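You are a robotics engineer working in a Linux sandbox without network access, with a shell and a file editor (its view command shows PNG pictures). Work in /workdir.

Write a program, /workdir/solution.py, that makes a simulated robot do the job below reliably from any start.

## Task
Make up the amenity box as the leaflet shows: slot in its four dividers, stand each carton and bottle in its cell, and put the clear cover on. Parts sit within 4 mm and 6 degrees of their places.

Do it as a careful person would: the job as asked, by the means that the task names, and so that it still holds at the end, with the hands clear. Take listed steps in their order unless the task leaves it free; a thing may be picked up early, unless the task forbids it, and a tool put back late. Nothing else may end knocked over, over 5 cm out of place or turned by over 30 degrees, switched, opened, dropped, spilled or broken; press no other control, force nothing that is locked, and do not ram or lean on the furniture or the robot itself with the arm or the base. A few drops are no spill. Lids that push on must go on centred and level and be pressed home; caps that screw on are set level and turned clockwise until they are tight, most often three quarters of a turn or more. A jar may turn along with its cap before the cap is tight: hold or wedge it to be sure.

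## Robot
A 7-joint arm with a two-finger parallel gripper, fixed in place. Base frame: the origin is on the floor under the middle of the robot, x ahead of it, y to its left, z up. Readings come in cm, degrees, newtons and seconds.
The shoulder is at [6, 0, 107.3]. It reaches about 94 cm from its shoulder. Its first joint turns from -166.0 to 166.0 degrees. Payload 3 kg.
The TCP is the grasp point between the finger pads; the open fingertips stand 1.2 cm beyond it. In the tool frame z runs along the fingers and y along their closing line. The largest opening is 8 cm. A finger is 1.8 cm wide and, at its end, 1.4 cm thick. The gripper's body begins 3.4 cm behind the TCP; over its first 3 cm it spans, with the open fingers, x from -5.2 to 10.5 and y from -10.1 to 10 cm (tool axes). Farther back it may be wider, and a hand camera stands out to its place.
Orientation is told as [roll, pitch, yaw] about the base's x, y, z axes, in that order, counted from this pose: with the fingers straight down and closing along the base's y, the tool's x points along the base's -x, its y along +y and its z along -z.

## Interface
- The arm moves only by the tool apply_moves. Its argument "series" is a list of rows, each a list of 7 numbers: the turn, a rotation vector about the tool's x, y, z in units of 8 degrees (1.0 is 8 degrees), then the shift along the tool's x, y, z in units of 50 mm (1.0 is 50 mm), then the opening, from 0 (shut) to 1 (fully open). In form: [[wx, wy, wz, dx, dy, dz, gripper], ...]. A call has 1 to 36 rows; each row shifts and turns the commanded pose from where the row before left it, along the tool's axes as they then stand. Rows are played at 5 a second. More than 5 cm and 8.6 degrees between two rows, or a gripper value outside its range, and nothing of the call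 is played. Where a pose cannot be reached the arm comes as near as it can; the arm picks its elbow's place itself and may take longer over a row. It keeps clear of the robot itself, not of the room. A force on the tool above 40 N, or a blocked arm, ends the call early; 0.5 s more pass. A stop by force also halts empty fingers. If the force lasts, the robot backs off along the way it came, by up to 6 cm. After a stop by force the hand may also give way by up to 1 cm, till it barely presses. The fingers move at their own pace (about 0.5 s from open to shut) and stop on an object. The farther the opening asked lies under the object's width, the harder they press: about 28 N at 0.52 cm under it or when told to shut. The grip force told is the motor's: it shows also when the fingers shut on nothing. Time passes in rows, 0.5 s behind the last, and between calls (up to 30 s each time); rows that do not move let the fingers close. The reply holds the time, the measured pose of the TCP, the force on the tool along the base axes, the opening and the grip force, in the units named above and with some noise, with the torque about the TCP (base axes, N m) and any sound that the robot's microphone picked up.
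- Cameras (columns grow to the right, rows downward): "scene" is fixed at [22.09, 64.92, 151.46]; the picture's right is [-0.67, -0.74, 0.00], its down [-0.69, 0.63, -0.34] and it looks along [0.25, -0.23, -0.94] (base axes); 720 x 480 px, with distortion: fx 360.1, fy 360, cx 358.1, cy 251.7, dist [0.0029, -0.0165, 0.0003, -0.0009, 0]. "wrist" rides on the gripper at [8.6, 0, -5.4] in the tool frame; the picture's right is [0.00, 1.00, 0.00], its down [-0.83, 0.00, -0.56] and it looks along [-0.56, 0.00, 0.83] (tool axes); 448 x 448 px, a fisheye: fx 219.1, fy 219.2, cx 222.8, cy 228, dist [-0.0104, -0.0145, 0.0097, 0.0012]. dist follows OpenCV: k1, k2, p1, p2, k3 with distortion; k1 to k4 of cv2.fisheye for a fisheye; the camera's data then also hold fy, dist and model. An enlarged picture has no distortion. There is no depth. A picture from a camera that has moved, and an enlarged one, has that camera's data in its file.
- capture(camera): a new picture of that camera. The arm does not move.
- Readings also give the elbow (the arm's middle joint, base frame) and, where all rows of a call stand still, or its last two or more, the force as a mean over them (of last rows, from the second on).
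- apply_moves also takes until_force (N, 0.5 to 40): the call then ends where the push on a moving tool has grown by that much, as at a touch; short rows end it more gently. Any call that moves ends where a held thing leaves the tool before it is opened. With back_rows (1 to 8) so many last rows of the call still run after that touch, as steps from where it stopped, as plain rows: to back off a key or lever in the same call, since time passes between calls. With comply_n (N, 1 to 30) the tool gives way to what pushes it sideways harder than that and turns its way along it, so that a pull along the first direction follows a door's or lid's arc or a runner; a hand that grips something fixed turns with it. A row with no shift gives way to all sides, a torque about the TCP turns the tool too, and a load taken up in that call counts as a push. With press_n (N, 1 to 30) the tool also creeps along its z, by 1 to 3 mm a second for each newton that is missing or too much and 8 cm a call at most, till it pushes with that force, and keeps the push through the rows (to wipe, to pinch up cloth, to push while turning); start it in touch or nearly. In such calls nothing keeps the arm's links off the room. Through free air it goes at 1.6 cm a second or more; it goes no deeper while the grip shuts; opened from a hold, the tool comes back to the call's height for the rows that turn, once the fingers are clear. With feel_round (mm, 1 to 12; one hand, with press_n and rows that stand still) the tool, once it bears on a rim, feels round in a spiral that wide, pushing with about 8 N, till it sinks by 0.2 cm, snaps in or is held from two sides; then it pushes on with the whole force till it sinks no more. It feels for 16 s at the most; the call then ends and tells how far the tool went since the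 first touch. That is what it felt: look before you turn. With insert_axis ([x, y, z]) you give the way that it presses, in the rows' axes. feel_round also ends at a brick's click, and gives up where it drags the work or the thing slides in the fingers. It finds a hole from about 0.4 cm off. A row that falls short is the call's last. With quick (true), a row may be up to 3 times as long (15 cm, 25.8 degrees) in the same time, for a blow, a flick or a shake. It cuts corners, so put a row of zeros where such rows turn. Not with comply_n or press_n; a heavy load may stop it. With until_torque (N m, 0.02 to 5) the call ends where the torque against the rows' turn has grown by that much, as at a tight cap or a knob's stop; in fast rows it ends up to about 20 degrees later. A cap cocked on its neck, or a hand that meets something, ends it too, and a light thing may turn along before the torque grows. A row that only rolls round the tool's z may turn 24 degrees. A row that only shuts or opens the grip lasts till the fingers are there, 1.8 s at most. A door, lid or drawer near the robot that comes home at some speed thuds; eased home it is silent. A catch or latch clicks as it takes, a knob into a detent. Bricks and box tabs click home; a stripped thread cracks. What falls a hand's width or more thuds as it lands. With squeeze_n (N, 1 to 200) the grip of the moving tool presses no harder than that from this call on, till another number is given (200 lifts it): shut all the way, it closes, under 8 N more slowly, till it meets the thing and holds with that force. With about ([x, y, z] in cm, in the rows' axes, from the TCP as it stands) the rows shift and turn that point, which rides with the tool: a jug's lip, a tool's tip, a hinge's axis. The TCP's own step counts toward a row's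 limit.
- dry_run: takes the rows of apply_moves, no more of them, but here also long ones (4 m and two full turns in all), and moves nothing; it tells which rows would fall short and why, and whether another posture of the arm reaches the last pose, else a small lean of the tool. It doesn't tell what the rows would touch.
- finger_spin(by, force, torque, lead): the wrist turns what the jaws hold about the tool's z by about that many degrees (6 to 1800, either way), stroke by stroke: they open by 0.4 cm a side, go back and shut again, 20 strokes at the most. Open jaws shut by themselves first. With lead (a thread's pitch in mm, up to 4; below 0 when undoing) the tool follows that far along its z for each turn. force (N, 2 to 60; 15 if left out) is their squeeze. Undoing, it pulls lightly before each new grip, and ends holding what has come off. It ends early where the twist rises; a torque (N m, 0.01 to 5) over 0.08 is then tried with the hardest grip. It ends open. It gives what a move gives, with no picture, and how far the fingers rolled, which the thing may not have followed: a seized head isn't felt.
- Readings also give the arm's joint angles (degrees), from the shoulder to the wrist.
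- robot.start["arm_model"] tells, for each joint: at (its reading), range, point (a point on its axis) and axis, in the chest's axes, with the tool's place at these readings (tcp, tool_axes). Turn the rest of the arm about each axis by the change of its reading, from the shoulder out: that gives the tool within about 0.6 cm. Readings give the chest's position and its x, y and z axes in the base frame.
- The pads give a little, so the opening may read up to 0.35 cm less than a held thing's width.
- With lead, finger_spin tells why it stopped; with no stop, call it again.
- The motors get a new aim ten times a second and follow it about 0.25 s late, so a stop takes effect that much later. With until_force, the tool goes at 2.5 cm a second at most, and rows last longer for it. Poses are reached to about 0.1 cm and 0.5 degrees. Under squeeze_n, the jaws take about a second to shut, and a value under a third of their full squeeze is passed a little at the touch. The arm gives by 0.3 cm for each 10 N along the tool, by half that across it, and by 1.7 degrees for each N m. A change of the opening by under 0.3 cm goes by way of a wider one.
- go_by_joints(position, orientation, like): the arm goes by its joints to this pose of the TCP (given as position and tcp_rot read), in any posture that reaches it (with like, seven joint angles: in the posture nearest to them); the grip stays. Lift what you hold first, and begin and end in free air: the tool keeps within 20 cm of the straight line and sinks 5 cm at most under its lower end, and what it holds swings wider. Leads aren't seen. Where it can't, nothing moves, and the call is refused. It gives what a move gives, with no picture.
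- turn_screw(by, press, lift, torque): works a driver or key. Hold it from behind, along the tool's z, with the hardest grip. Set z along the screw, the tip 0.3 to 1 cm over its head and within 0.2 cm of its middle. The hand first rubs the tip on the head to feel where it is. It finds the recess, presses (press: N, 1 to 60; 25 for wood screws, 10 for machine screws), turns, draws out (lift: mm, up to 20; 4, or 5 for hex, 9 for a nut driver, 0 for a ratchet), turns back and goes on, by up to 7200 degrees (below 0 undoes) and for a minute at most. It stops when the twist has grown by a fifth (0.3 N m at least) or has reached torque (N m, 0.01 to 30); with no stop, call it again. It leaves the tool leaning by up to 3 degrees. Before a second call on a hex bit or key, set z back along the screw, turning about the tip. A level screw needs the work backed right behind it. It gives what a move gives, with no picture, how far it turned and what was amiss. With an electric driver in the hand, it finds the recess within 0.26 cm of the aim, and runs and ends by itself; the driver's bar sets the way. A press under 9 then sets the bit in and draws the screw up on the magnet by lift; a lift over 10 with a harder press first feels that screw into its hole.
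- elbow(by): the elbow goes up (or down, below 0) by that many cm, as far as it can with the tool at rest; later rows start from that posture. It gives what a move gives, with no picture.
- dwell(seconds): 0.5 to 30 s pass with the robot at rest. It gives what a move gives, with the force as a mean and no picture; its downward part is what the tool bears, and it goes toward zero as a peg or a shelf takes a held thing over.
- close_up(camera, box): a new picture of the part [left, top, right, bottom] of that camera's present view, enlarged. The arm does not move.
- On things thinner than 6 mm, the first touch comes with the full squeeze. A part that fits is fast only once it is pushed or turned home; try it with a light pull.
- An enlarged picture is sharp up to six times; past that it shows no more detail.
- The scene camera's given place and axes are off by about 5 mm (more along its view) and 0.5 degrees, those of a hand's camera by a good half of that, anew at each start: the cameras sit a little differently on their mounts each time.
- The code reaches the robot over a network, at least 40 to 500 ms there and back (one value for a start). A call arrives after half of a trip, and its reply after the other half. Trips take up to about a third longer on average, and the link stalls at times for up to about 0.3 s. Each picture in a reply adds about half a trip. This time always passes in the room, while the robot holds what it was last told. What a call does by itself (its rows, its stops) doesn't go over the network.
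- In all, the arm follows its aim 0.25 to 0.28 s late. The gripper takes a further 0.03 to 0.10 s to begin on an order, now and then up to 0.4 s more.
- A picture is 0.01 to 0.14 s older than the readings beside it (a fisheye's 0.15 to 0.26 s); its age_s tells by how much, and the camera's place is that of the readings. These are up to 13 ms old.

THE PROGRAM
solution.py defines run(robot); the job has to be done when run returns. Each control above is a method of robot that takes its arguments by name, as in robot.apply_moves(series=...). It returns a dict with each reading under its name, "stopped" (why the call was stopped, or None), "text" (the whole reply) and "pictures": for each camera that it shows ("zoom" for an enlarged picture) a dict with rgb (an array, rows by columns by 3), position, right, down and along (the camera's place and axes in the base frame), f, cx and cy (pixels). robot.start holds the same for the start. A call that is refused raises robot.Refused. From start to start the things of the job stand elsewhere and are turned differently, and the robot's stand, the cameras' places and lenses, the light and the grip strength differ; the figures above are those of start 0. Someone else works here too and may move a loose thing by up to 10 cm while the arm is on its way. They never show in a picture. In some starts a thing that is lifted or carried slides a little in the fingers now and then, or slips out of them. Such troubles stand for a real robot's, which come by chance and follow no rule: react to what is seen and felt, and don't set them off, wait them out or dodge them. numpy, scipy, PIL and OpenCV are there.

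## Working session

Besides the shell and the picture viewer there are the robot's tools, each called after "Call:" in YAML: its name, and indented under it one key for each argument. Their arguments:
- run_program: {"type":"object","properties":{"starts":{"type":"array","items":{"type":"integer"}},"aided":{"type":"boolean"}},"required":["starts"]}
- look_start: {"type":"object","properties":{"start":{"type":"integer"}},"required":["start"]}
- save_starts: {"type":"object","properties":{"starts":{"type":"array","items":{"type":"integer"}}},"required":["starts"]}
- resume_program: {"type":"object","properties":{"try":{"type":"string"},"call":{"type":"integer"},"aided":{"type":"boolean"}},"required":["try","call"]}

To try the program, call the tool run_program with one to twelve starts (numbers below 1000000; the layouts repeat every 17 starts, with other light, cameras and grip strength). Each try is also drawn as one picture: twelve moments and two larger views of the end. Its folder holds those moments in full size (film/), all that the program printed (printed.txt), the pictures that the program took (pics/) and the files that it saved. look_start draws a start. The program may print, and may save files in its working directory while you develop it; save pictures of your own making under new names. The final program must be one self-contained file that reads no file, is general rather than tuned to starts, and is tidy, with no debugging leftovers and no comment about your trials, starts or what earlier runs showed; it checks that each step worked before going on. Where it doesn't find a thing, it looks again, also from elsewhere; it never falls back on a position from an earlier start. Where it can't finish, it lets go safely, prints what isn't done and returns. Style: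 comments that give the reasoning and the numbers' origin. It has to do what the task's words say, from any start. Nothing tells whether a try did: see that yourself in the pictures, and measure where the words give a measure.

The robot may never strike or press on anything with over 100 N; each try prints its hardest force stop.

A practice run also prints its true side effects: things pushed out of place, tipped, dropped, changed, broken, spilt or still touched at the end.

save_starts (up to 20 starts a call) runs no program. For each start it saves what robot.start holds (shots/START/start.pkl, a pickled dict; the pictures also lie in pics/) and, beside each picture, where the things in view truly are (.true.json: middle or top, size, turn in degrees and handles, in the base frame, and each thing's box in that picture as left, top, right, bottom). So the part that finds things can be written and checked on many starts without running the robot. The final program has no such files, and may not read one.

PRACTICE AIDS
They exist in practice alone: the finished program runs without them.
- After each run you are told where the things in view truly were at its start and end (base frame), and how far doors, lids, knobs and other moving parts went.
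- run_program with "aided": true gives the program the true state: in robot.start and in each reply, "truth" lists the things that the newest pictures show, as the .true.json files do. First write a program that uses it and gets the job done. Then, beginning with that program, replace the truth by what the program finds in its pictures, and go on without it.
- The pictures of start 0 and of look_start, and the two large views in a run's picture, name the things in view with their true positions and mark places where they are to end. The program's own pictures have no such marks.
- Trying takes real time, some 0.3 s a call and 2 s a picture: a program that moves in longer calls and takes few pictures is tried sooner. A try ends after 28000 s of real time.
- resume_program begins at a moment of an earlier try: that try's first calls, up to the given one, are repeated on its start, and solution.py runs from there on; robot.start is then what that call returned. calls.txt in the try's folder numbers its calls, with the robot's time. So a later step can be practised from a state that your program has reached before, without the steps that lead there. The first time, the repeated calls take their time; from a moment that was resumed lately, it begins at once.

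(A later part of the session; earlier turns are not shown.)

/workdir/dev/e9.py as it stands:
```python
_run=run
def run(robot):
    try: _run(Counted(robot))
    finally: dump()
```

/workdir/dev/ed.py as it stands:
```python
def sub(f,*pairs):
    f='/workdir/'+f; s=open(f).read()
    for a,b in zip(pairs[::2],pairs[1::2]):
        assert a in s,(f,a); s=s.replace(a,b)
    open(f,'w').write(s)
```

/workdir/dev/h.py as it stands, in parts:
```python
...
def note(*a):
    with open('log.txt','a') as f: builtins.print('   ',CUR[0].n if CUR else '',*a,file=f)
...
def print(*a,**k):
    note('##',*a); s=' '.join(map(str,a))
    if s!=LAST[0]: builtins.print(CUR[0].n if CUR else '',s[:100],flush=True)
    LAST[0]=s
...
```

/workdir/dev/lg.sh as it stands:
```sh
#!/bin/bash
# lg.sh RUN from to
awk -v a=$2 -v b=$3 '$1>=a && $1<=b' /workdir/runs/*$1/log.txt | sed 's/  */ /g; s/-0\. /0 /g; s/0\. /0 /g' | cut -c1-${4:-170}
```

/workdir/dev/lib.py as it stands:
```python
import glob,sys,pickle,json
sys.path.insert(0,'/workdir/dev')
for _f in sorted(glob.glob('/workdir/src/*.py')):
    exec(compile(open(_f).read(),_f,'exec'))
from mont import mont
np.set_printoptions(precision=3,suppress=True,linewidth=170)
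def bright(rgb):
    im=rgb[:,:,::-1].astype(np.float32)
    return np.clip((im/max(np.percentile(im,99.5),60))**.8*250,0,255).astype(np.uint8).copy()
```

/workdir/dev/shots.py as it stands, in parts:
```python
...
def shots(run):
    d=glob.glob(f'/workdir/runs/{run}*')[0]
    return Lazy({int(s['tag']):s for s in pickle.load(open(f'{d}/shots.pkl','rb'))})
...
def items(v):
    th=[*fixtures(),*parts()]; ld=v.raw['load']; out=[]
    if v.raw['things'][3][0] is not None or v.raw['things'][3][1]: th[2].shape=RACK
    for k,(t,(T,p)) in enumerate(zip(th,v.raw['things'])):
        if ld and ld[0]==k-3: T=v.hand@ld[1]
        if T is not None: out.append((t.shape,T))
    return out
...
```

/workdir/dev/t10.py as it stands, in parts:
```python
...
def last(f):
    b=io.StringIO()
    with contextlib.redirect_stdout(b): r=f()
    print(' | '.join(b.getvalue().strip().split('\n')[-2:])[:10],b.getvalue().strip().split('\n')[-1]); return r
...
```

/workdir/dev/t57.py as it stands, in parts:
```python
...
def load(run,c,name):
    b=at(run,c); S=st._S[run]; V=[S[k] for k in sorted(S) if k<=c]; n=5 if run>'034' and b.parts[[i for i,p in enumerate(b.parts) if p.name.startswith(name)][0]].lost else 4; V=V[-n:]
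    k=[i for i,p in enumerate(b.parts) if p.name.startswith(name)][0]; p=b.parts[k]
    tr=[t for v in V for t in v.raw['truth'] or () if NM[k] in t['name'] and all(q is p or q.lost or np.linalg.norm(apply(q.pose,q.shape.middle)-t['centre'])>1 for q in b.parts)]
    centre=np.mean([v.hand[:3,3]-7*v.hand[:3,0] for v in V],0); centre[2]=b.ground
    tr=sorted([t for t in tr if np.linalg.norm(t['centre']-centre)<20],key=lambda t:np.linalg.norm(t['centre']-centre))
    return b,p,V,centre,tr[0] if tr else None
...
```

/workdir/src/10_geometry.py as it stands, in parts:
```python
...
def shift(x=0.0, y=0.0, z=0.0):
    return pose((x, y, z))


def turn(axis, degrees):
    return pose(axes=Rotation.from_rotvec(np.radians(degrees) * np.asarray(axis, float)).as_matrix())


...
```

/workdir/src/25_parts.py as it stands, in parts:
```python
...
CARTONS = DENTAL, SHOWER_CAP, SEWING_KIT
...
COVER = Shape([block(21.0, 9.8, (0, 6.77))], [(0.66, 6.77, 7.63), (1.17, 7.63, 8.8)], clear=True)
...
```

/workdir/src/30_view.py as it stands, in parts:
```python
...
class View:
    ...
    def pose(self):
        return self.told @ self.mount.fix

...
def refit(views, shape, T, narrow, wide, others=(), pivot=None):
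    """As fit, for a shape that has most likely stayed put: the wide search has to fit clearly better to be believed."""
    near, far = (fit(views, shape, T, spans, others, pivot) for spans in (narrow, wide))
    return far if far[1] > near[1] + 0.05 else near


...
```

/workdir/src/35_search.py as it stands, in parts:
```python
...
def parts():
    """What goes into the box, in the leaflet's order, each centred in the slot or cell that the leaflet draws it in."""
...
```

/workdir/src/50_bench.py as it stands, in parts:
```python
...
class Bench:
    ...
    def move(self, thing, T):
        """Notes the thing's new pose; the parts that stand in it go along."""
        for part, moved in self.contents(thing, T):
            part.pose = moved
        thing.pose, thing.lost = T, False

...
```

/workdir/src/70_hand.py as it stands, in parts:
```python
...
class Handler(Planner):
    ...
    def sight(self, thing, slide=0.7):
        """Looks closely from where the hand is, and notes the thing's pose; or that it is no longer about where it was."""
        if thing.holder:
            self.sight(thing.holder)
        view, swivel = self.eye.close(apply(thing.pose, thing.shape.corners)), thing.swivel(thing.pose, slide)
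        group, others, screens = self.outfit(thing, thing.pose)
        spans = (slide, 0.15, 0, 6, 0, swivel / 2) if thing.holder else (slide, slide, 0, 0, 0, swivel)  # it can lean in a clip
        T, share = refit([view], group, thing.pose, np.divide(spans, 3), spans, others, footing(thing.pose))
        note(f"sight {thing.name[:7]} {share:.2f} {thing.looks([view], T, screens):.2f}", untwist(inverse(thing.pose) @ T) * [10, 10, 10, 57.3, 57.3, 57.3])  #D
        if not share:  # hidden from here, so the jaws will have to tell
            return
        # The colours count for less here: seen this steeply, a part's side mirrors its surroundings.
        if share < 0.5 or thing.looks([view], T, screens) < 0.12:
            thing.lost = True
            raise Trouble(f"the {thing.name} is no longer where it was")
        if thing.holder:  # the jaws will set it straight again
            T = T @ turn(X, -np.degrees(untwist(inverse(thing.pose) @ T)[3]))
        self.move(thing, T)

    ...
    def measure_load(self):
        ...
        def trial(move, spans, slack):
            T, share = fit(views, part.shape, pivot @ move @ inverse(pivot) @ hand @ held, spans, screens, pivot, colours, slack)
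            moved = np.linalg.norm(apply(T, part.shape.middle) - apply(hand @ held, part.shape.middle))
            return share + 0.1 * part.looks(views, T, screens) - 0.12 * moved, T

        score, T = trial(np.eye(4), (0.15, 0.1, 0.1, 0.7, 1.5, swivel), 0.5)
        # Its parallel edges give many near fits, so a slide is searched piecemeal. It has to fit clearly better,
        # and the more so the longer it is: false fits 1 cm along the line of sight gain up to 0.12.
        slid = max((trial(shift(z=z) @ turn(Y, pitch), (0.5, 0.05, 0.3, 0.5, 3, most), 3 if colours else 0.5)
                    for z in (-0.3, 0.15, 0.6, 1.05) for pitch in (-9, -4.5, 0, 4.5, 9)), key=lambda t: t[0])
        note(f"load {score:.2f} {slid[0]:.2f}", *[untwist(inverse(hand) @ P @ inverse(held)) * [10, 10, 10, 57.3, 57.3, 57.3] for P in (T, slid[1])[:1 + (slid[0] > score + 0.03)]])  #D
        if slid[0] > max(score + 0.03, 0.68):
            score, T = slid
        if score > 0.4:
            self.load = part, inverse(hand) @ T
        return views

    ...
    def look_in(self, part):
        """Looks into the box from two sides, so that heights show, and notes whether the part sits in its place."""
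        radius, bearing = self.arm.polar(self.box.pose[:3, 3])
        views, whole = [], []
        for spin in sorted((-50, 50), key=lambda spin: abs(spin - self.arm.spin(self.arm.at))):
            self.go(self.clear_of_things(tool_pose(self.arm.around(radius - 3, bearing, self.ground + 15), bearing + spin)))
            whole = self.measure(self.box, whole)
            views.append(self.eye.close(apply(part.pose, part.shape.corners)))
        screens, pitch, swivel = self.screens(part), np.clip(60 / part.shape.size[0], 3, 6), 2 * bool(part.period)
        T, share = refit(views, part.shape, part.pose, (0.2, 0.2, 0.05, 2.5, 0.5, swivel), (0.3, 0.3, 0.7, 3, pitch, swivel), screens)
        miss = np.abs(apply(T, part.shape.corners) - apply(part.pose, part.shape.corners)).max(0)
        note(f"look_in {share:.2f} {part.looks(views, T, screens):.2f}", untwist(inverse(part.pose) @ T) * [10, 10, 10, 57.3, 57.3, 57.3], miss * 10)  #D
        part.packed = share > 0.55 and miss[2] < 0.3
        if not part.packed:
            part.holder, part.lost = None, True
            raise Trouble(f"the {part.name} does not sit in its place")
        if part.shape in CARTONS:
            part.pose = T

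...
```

View /workdir/dev/a.png

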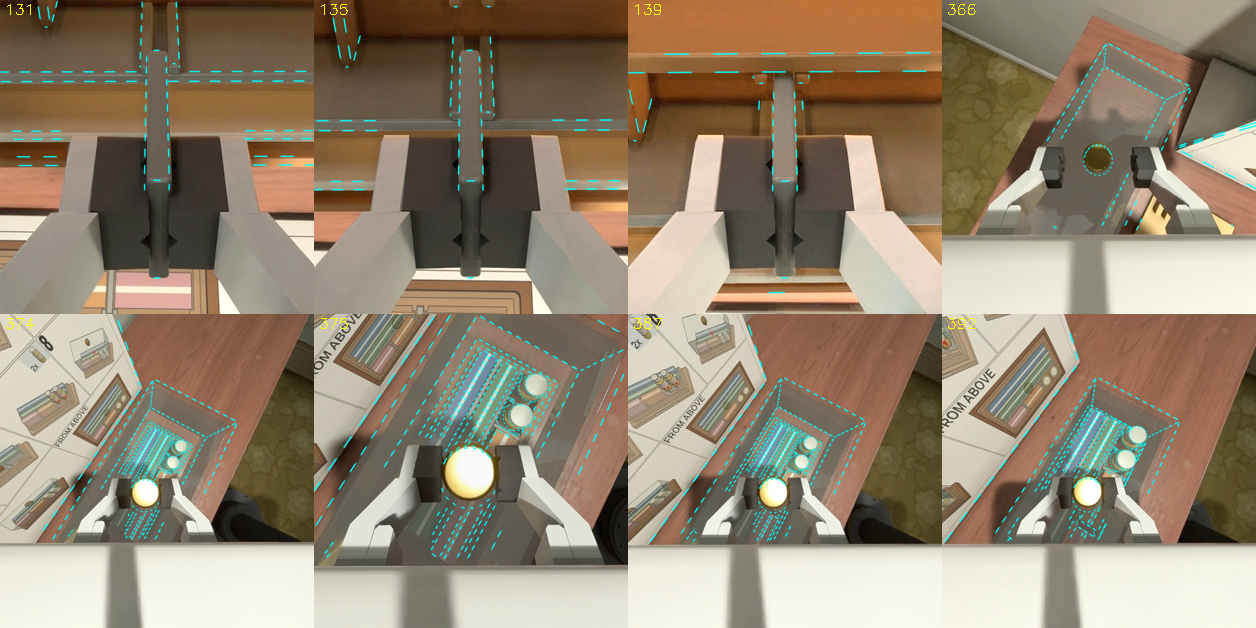

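```bash
cd /workdir/dev && cat > t69.py <<'E'
import pickle,glob,numpy as np,sys,collections
W=collections.defaultdict(list)
for d in sorted(sum([glob.glob(f'/workdir/runs/{p}*') for p in sys.argv[1:]],[])):
    S=pickle.load(open(d+'/shots.pkl','rb')); last={}
    for s in S[-12:]:
        for t in s['truth'] or []: last[t['name'],round(t['size'][0])]=None
    tr=[s['truth'] for s in S[-8:] if s['truth']]
    best=max(tr[::-1],key=len)
    box=[t for t in best if t['name']=='amenity box']
    row=[]
    for t in best:
        if any(w in t['name'] for w in('divider','carton','bottle','cover')) and 'rack' not in t['name']:
            W[t['name']].append((t['tilt'],t['foot_top_z'][0],t['foot_top_z'][1],d[-3:]))
for n,v in W.items(): print(n,'tilt',sorted([(a,d) for a,b,c,d in v])[-4:],'foot',collections.Counter(b for a,b,c,d in v).most_common(4),'top',collections.Counter(c for a,b,c,d in v).most_common(4))
E
python3 t69.py 032 035_start15[4-79] 035_start16; python3 shots.py 032_start109 3 0.9 212 215 -215;  grep -n look_in ../runs/035_*/log.txt | grep -E " (232|233) look"
```

```text
../runs/035_start154/log.txt:101:    232 look_in 0.84 0.88 [ 0.2 -2.9  1.1 -4.1 -0.1 -0.2] [1.5 2.8 1.8]
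../runs/035_start155/log.txt:104:    233 look_in 0.82 0.84 [ 1.1 -3.3  0.8 -4.9 -0.   0. ] [1.4 3.3 1.6]
../runs/035_start159/log.txt:105:    233 look_in 0.83 0.84 [-1.4  1.2  0.5  0.7 -0.1 -0.1] [1.9 0.8 0.8]Traceback (most recent call last):
  File "/workdir/dev/t69.py", line 6, in <module>
    for t in s['truth'] or []: last[t['name'],round(t['size'][0])]=None
                                                    ~^^^^^^^^
KeyError: 'size'
```

View /workdir/dev/a.png

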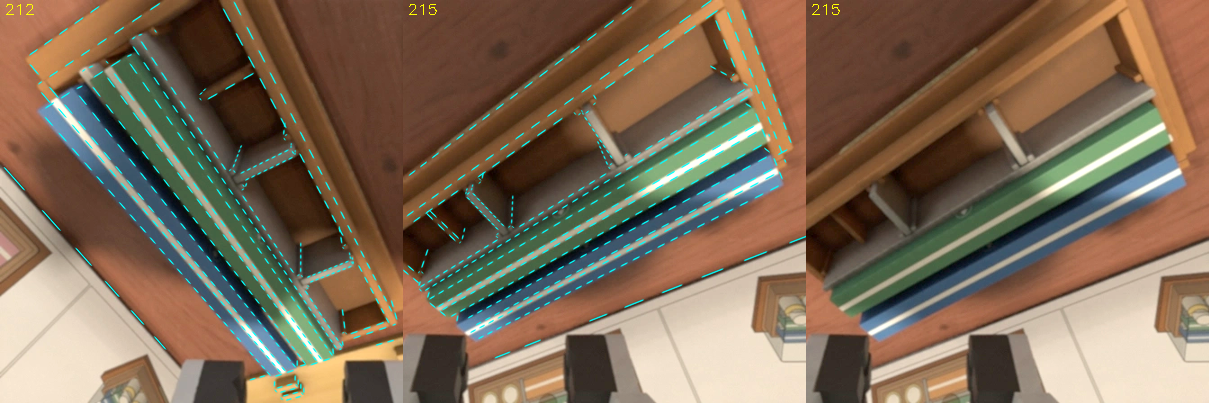

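```bash
cd /workdir/dev && sed -i '/last\[t/d; /for s in S\[-12:\]/d' t69.py && python3 t69.py 032 035_start15[4-79] 035_start16
```

```text
plain long divider tilt [(0, '162'), (0, '165'), (0, '167'), (0, '169')] foot [(81.2, 18)] top [(84.4, 18)]
grooved long divider tilt [(0, '162'), (0, '165'), (0, '167'), (0, '169')] foot [(81.2, 18)] top [(84.4, 18)]
short divider tilt [(0, '167'), (0, '167'), (0, '169'), (0, '169')] foot [(81.2, 36)] top [(84.4, 36)]
dental kit carton tilt [(0, '167'), (0, '167'), (0, '169'), (0, '169')] foot [(81.2, 36)] top [(85.2, 36)]
shower cap carton tilt [(0, '162'), (0, '165'), (0, '167'), (0, '169')] foot [(81.2, 18)] top [(85.8, 18)]
sewing kit carton tilt [(0, '162'), (0, '165'), (0, '167'), (0, '169')] foot [(81.2, 18)] top [(85.8, 18)]
lotion bottle tilt [(0, '167'), (0, '167'), (0, '169'), (0, '169')] foot [(81.2, 36)] top [(87.1, 36)]
clear cover tilt [(0, '162'), (0, '165'), (0, '167'), (0, '169')] foot [(81.2, 18)] top [(90.0, 18)]
```

```bash
cd /workdir/dev && python3 - <<'E'
from ed import sub
sub('src/70_hand.py',
'''        # The colours count for less here: seen this steeply, a part's side mirrors its surroundings.
        if share < 0.5 or thing.looks([view], T, screens) < 0.12:
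''','''        # Colours count for little here, as a side seen this steeply mirrors its surroundings; but the cover's edges are faint.
        looks = thing.looks([view], T, screens)
        if share * looks < 0.22 if thing.shape is COVER else share * min(1, 0.7 + looks) < 0.5:
''',
'''            return share + 0.1 * part.looks(views, T, screens) - 0.12 * moved, T
''','''            return share and share + 0.1 * part.looks(views, T, screens) - 0.12 * moved, T
''',
'''        if slid[0] > max(score + 0.03, 0.68):
''','''        if score and slid[0] > np.clip(0.68, score + 0.03, score + 0.15):
''',
'''        T, share = refit(views, part.shape, part.pose, (0.2, 0.2, 0.05, 2.5, 0.5, swivel), (0.3, 0.3, 0.7, 3, pitch, swivel), screens)
''','''        roll = 0 if part.shape in CARTONS else 3  # only its top shows, and its cell keeps it within 5 degrees
        T, share = refit(views, part.shape, part.pose, (0.2, 0.2, 0.05, roll, 0.5, swivel), (0.3, 0.3, 0.7, roll, pitch, swivel), screens)
''','share > 0.55 and miss[2] < 0.3','share > 0.5 and miss[2] < 0.3')
E
python3 -c "
import numpy as np
print([np.clip(0.68,s+.03,s+.15) for s in (.3,.5,.6,.8)])"
cat > e16.py <<'E'
_pick=Handler.pick
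DONE=set()
def _p(self,part,grasp,opening):
    _pick(self,part,grasp,opening)
    k=self.parts.index(part)
    if k in (7,10) and k not in DONE:
        DONE.add(k); r=np.random.default_rng(int(abs(self.ground*1e4))+k)
        self.move(self.box,self.box.pose@shift(r.choice([-1,1])*r.uniform(2,7),r.uniform(-3,0))@turn(Z,r.uniform(-8,8))); note('INJECTED box move')
Handler.pick=_p
E
cd ..; dev/build.sh dev/h.py dev/e16.py dev/e9.py
```

```text
[np.float64(0.44999999999999996), np.float64(0.65), np.float64(0.68), np.float64(0.8300000000000001)]
```

Call:
run_program:
  starts: [158,153,157,284]
  aided: true

```text
start 158: the program ran to its end; ended at 1268 s after 619 calls; force stops 0; side effects: none; picture: runs/042_start158/film.png
truly, at the start (base frame, cm): amenity box middle [44.3, 54.4, 81.7], turned -45.0 degrees; plain long divider middle [23.5, 67.9, 82.2], turned 51.0 degrees; grooved long divider middle [26.3, 65.6, 82.2], turned 51.0 degrees; short divider middle [25.7, 59.6, 82.2], turned 51.0 degrees; short divider middle [32.0, 67.4, 82.2], turned 51.0 degrees; dental kit carton middle [43.4, 36.6, 82.0], turned -20.0 degrees; dental kit carton middle [62.3, 24.6, 82.0], turned 140.0 degrees; shower cap carton middle [33.0, 45.9, 82.3], turned -178.0 degrees; sewing kit carton middle [61.3, 16.9, 82.3], turned -20.0 degrees; lotion bottle middle [60.0, 46.9, 82.9], turned 58.0 degrees; lotion bottle middle [73.3, 25.5, 82.9], turned -90.0 degrees; clear cover middle [20.4, 78.4, 84.4], turned 43.0 degrees
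truly, at the end (base frame, cm): amenity box middle [42.5, 52.6, 81.7], turned -44.0 degrees; plain long divider middle [43.8, 53.9, 82.8], turned 136.0 degrees; grooved long divider middle [42.0, 52.0, 82.8], turned -44.0 degrees; short divider middle [38.2, 53.3, 82.8], turned 45.0 degrees; short divider middle [43.0, 48.7, 82.8], turned 45.0 degrees; dental kit carton middle [44.6, 54.8, 83.2], turned -44.0 degrees; dental kit carton middle [42.9, 53.0, 83.2], turned 136.0 degrees; shower cap carton middle [36.1, 55.4, 83.5], turned 136.0 degrees; sewing kit carton middle [51.3, 27.6, 82.3], turned 135.0 degrees; lotion bottle middle [60.0, 46.9, 82.9], turned 58.0 degrees; lotion bottle middle [73.3, 25.5, 82.9], turned -90.0 degrees; clear cover middle [20.4, 78.4, 84.4], turned 43.0 degrees; divider rack middle [26.2, 65.7, 80.8], turned -39.0 degrees
truly, parts that move: top amenity cupboard drawer slides from 0 (shut) to 308 (open) mm: 0 at the start, 0 to 0 on the way, 0 at the end; left amenity cupboard door turns from 0 (shut) to 108 (open) degrees: 0 at the start, 0 to 0 on the way, 0 at the end; middle amenity cupboard drawer slides from 0 (shut) to 308 (open) mm: 0 at the start, 0 to 0 on the way, 0 at the end
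255 Setback: the box is no longer where it was
284 Setback: the box is nowhere to be seen
619 Not in place: sewing kit, left bottle, right bottle, cover.

start 153: the program ran to its end; ended at 1410 s after 632 calls; force stops 0; side effects: sewing kit on the floor; picture: runs/042_start153/film.png
truly, at the start (base frame, cm): amenity box middle [53.2, 53.0, 81.7], turned -43.0 degrees; plain long divider middle [34.6, 66.4, 82.2], turned 46.0 degrees; grooved long divider middle [37.2, 63.9, 82.2], turned 46.0 degrees; short divider middle [36.2, 58.0, 82.2], turned 46.0 degrees; short divider middle [43.1, 65.1, 82.2], turned 46.0 degrees; dental kit carton middle [60.5, 35.9, 82.0], turned -144.0 degrees; dental kit carton middle [44.1, 46.0, 82.0], turned -36.0 degrees; shower cap carton middle [62.6, 24.4, 82.3], turned -132.0 degrees; sewing kit carton middle [76.3, 22.6, 82.3], turned -163.0 degrees; lotion bottle middle [79.7, 14.8, 82.9], turned -46.0 degrees; lotion bottle middle [70.8, 14.5, 82.9], turned -97.0 degrees; clear cover middle [29.8, 73.7, 84.4], turned 46.0 degrees
truly, at the end (base frame, cm): amenity box middle [53.9, 49.6, 81.7], turned -43.0 degrees; plain long divider middle [55.1, 50.8, 82.8], turned 137.0 degrees; grooved long divider middle [53.3, 48.9, 82.8], turned -43.0 degrees; short divider middle [49.5, 50.3, 82.8], turned 47.0 degrees; short divider middle [54.4, 45.6, 82.8], turned 47.0 degrees; dental kit carton middle [56.0, 51.8, 83.2], turned -43.0 degrees; dental kit carton middle [54.3, 49.9, 83.2], turned -43.0 degrees; shower cap carton middle [47.4, 52.3, 83.5], turned -43.0 degrees; sewing kit carton middle [13.2, 46.6, 1.1], turned 133.0 degrees; lotion bottle middle [58.1, 42.2, 84.1], turned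 -15.0 degrees; lotion bottle middle [55.8, 44.4, 84.1], turned -63.0 degrees; clear cover middle [29.8, 73.7, 84.4], turned 46.0 degrees; divider rack middle [37.1, 64.0, 80.8], turned -44.0 degrees; leaflet middle [66.7, 63.4, 94.3], turned -45.0 degrees
truly, parts that move: top amenity cupboard drawer slides from 0 (shut) to 308 (open) mm: 0 at the start, 0 to 0 on the way, 0 at the end; left amenity cupboard door turns from 0 (shut) to 108 (open) degrees: 0 at the start, 0 to 0 on the way, 0 at the end
31 Setback: the box is no longer where it was
297 Setback: the box is nowhere to be seen
325 Setback: the sewing kit slipped out of the fingers
354 Setback: the box is nowhere to be seen
441 Setback: the sewing kit is nowhere to be seen
567 Setback: the left bottle slipped out of the fingers
632 Not in place: sewing kit, cover.

start 157: the program ran to its end; ended at 845 s after 481 calls; force stops 0; side effects: none; picture: runs/042_start157/film.png
truly, at the start (base frame, cm): amenity box middle [53.2, 56.5, 81.7], turned -44.0 degrees; plain long divider middle [34.8, 71.8, 82.2], turned 41.0 degrees; grooved long divider middle [37.2, 69.0, 82.2], turned 41.0 degrees; short divider middle [35.7, 63.2, 82.2], turned 41.0 degrees; short divider middle [43.2, 69.8, 82.2], turned 41.0 degrees; dental kit carton middle [63.3, 45.6, 82.0], turned 45.0 degrees; dental kit carton middle [63.9, 37.4, 82.0], turned 34.0 degrees; shower cap carton middle [74.1, 31.1, 82.3], turned -7.0 degrees; sewing kit carton middle [79.9, 41.2, 82.3], turned -133.0 degrees; lotion bottle middle [63.8, 26.1, 82.9], turned 97.0 degrees; lotion bottle middle [85.0, 38.8, 82.9], turned 157.0 degrees; clear cover middle [35.4, 85.7, 84.4], turned 42.0 degrees
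truly, at the end (base frame, cm): amenity box middle [53.1, 56.4, 81.7], turned -43.0 degrees; plain long divider middle [54.3, 57.7, 82.8], turned 137.0 degrees; grooved long divider middle [52.5, 55.8, 82.8], turned -43.0 degrees; short divider middle [48.7, 57.1, 82.8], turned 47.0 degrees; short divider middle [53.7, 52.5, 82.8], turned 46.0 degrees; dental kit carton middle [55.1, 58.6, 83.2], turned 137.0 degrees; dental kit carton middle [53.4, 56.8, 83.2], turned 137.0 degrees; shower cap carton middle [46.6, 59.1, 83.5], turned 137.0 degrees; sewing kit carton middle [51.2, 54.9, 83.5], turned -43.0 degrees; lotion bottle middle [54.8, 51.4, 84.1], turned 129.0 degrees; lotion bottle middle [57.3, 49.1, 84.1], turned -126.0 degrees; clear cover middle [53.1, 56.4, 85.6], turned -43.0 degrees; divider rack middle [37.2, 69.0, 80.8], turned -49.0 degrees; leaflet middle [64.8, 72.3, 94.3], turned -45.0 degrees
truly, parts that move: top amenity cupboard drawer slides from 0 (shut) to 308 (open) mm: 0 at the start, 0 to 0 on the way, 0 at the end; left amenity cupboard door turns from 0 (shut) to 108 (open) degrees: 0 at the start, 0 to 0 on the way, 0 at the end; middle amenity cupboard drawer slides from 0 (shut) to 308 (open) mm: 0 at the start, 0 to 0 on the way, 0 at the end
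166 Setback: the blue dental kit slipped out of the fingers
245 Setback: the shower cap slipped out of the fingers
293 Setback: the box is no longer where it was
481 The box is made up.

start 284: the program ran to its end; ended at 907 s after 473 calls; force stops 0; side effects: none; picture: runs/042_start284/film.png
truly, at the start (base frame, cm): amenity box middle [48.2, -43.3, 81.7], turned 76.0 degrees; plain long divider middle [66.2, -27.5, 82.2], turned -44.0 degrees; grooved long divider middle [63.7, -30.1, 82.2], turned -44.0 degrees; short divider middle [57.8, -29.1, 82.2], turned -44.0 degrees; short divider middle [65.0, -36.0, 82.2], turned -44.0 degrees; dental kit carton middle [38.5, -56.2, 82.0], turned -45.0 degrees; dental kit carton middle [32.4, -84.2, 82.0], turned -128.0 degrees; shower cap carton middle [16.9, -72.5, 82.3], turned -41.0 degrees; sewing kit carton middle [34.9, -64.5, 82.3], turned -84.0 degrees; lotion bottle middle [29.1, -75.0, 82.9], turned 67.0 degrees; lotion bottle middle [20.6, -57.9, 82.9], turned 84.0 degrees; clear cover middle [75.7, -24.4, 84.4], turned -47.0 degrees; leaflet middle [63.9, -58.2, 94.3], turned -135.0 degrees
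truly, at the end (base frame, cm): amenity box middle [48.2, -43.3, 81.7], turned 76.0 degrees; plain long divider middle [46.5, -42.9, 82.8], turned 76.0 degrees; grooved long divider middle [49.0, -43.6, 82.8], turned 76.0 degrees; short divider middle [51.4, -41.0, 82.8], turned -14.0 degrees; dental kit carton middle [45.4, -42.5, 83.2], turned 76.0 degrees; dental kit carton middle [47.8, -43.2, 83.2], turned 76.0 degrees; shower cap carton middle [49.0, -50.5, 83.5], turned 76.0 degrees; sewing kit carton middle [50.6, -44.4, 83.5], turned 76.0 degrees; lotion bottle middle [51.8, -39.4, 84.1], turned 143.0 degrees; lotion bottle middle [52.4, -36.1, 84.1], turned 146.0 degrees; clear cover middle [48.2, -43.3, 85.6], turned -104.0 degrees; divider rack middle [63.8, -30.0, 80.8], turned -133.0 degrees; leaflet middle [63.9, -58.2, 94.3], turned -135.0 degrees
truly, parts that move: top amenity cupboard drawer slides from 0 (shut) to 308 (open) mm: 0 at the start, 0 to 0 on the way, 0 at the end; left amenity cupboard door turns from 0 (shut) to 108 (open) degrees: 0 at the start, 0 to 0 on the way, 0 at the end; middle amenity cupboard drawer slides from 0 (shut) to 308 (open) mm: 0 at the start, 0 to 0 on the way, 0 at the end
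267 Setback: the box is no longer where it was
296 Setback: the box is nowhere to be seen
390 Setback: the box is no longer where it was
432 Setback: the box is nowhere to be seen
473 The box is made up.
```

```bash
cd /workdir/dev && ./lg.sh 042_start158 250 300 | cut -c1-110; echo; ./lg.sh 042_start153 28 45| cut -c1-110;  ./lg.sh 042_start153 262 370| cut -c1-110; echo; ./lg.sh 042_start284 262 310| cut -c1-110; ./lg.sh 042_start284 385 450| cut -c1-110; python3 shots.py 042_start158 5 0.55 -257 -259 -261 -263 -265
```

```text
 250 closed 2.27 of 2.30
 252 INJECTED box move
 254 load 0.87 0.88 [ 0.3 0.1 -0.4 -0.2 -0.4 -0.3]
 255 box 0.34 [-0.1 -0.6 0 ]
 255 ## Setback: the box is no longer where it was
 265 spot box 0.12 (array([24.7, 63.8, 79.9]), array([ 0., -0., 1.]))
 284 spot box 0.09 (array([25.1, 65. , 79.9]), array([-0., 0., 1.]))
 284 ## Setback: the box is nowhere to be seen
 294 spot box 0.09 (array([24.4, 64.1, 79.9]), array([0., 0., 1.]))

 29 spot leaflet 0.70 (array([61.8, 58.5, 80 ]), array([ 0 , -0.3, 1. ]))
 29 [state survey at call 29]
 31 sight box 0.46 0.74 [ 3.3 -6.8 0 0 0 -0.4]
 31 ## Setback: the box is no longer where it was
 41 spot box 0.47 (array([54.8, 50.5, 80 ]), array([-0., -0., 1.]))
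 43 sight box 0.80 0.81 [ 0 -0.3 0 0 0 -0.1]
 263 closed 2.25 of 2.30
 265 INJECTED box move
 267 load 0.90 0.90 [-0.2 0.7 -0.3 0.1 0.1 0 ]
 268 box 0.34 [-8.1 -8.2 2.3]
 268 ## Setback: the box is no longer where it was
 278 spot box 0.20 (array([53.9, 49.6, 80 ]), array([0., 0., 1.]))
 297 spot box 0.28 (array([54.2, 49.9, 80 ]), array([0., 0., 1.]))
 297 ## Setback: the box is nowhere to be seen
 307 spot box 0.20 (array([53.9, 49.6, 80 ]), array([ 0., -0., 1.]))
 324 STOP stopped in row 12: the held thing left the tool; the commanded pose is now the measured one [-1.5, -
 324 SOUND None
 324 SLIP sewing kit [15.2 60.5 31.6] 699.9
 325 ## Setback: the sewing kit slipped out of the fingers
 335 spot box 0.18 (array([54.7, 50.4, 80 ]), array([ 0., -0., 1.]))
 354 spot box 0.28 (array([54.1, 49.9, 80 ]), array([0., 0., 1.]))
 354 ## Setback: the box is nowhere to be seen
 364 spot box 0.18 (array([54.7, 50.4, 80 ]), array([ 0., -0., 1.]))

 262 closed 2.25 of 2.30
 264 INJECTED box move
 266 load 0.91 0.91 [ 0.4 -0.3 -0.6 -0.4 -0.1 -0.2]
 267 box 0.29 [-1.4 1.4 -0.4]
 267 ## Setback: the box is no longer where it was
 277 spot box 0.15 (array([ 50.9, -32.7, 80 ]), array([-0., 0., 1.]))
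 296 spot box 0.15 (array([ 50.7, -33.9, 80 ]), array([-0., 0., 1.]))
 296 ## Setback: the box is nowhere to be seen
 306 spot box 0.38 (array([ 48.2, -43.3, 80 ]), array([0., 0., 1.]))
 306 MOVE sewing kit [-0.1 0 4.2] w2.3/2.2 [ 0 -0.1] [-0.4 0.1] box [0 0 1.]
 308 load 0.65 0.85 [-0.7 0.1 0.6 0.2 -0.4 -0.1] [ 0.2 0 5.5 0.1 -1.7 0 ]
 309 box 0.81 [-0.1 -0.2 -0.1]
 385 closed 2.32 of 2.34
 387 INJECTED box move
 389 load 0.75 0.75 [-0.6 -0.3 0.4 -0.5 0.2 0 ]
 390 box 0.34 [ 0.3 -1.6 -0.1]
 390 ## Setback: the box is no longer where it was
 390 MOVE cover [0 0.1 8.6] w2.3/2.3 [-0.2 -0.3] [-0.5 -0.5] None [0 0 1.]
 392 load 0.79 0.79 [0 -0.2 0 -0.1 0.2 0 ]
 394 set down [-0.3 -0.1 0.1] [-0.1 -0.2 -2.3]
 404 locate cover 0.58
 404 sup [164.]
 404 -> [ 29.6 -65.9 4.5] [-0.1 0.1 10 ]
 414 spot box 0.28 (array([ 48.5, -43.3, 80 ]), array([-0., -0., 1.]))
 432 spot box 0.21 (array([ 48.5, -43.3, 80 ]), array([ 0., -0., 1.]))
 432 ## Setback: the box is nowhere to be seen
 442 spot box 0.56 (array([ 48.2, -43.4, 80 ]), array([-0., 0., 1.]))
 442 MOVE cover [0 0 8.5] w2.3/4.1 [-0.6 0.4] [0 0.] box [0 0 1.]
 445 sight cover 0.59 0.83 [-0.2 0.8 0 0 0 0 ]
 449 closed 2.3 of 2.34
```

View /workdir/dev/a.png

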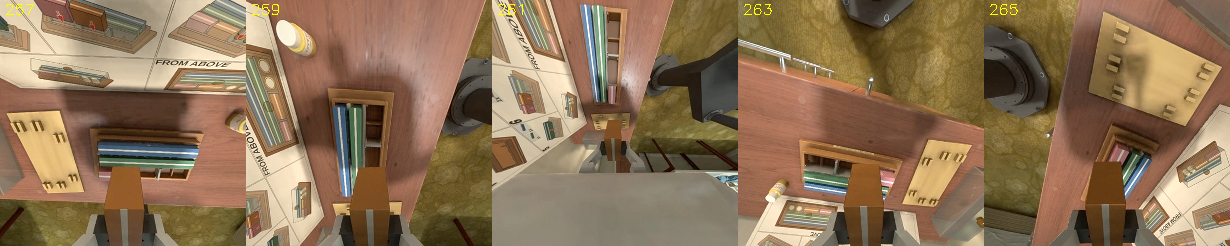

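```bash
cd /workdir; ls; ls dev src; wc -l src/*
```

```text
__pycache__
dev
log.txt
pics
runs
shots
solution.py
src
start0
dev:
a.png
b.png
bench36.pkl
bench39.pkl
bench41.pkl
bench42.pkl
bench43.pkl
bench44.pkl
bench45.pkl
bench46.pkl
bench47.pkl
bench48.pkl
bench49.pkl
bench50.pkl
box.pkl
box2.pkl
build.sh
cal010.pkl
colours.pkl
dropcases.pkl
e1.py
e10.py
e11.py
e12.py
e13.py
e14.py
e15.py
e16.py
e2.py
e3.py
e4.py
e5.py
e6.py
e7.py
e8.py
e9.py
ed.py
err.py
h.py
lay.py
lg.sh
lib.py
log.txt
m1.py
m2.py
m3.py
mini.py
model.py
mont.py
ortho.py
ov.py
ov0.png
ov1.png
ov2.png
sh.py
shots.py
src_v1
st.py
t1.py
t10.py
t11.py
t12.py
t13.py
t14.py
t15.py
t16.py
t17.py
t18.py
t19.py
t2.py
t20.py
t21.py
t22.py
t23.py
t24.py
t25.py
t26.py
t27.py
t28.py
t3.py
t30.py
t31.py
t32.py
t33.py
t34.py
t35.py
t36.py
t37.py
t38.py
t4.py
t40.py
t41.py
t42.py
t43.py
t44.py
t45.py
t46.py
t47.py
t48.py
t49.py
t5.py
t50.py
t51.py
t52.py
t53.py
t54.py
t55.py
t56.py
t57.py
t6.py
t60.py
t61.py
t62.py
t63.py
t64.py
t65.py
t66.py
t66b.py
t67.py
t68.py
t69.py
t7.py
t8.py
t9.py
top.py
u.py

src:
10_geometry.py
20_shape.py
25_parts.py
30_view.py
35_search.py
37_fallen.py
40_arm.py
50_bench.py
60_plan.py
70_hand.py
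80_main.py
    79 src/10_geometry.py
   137 src/20_shape.py
    82 src/25_parts.py
   245 src/30_view.py
   172 src/35_search.py
    76 src/37_fallen.py
   159 src/40_arm.py
   345 src/50_bench.py
   332 src/60_plan.py
   249 src/70_hand.py
   111 src/80_main.py
  1987 total
```

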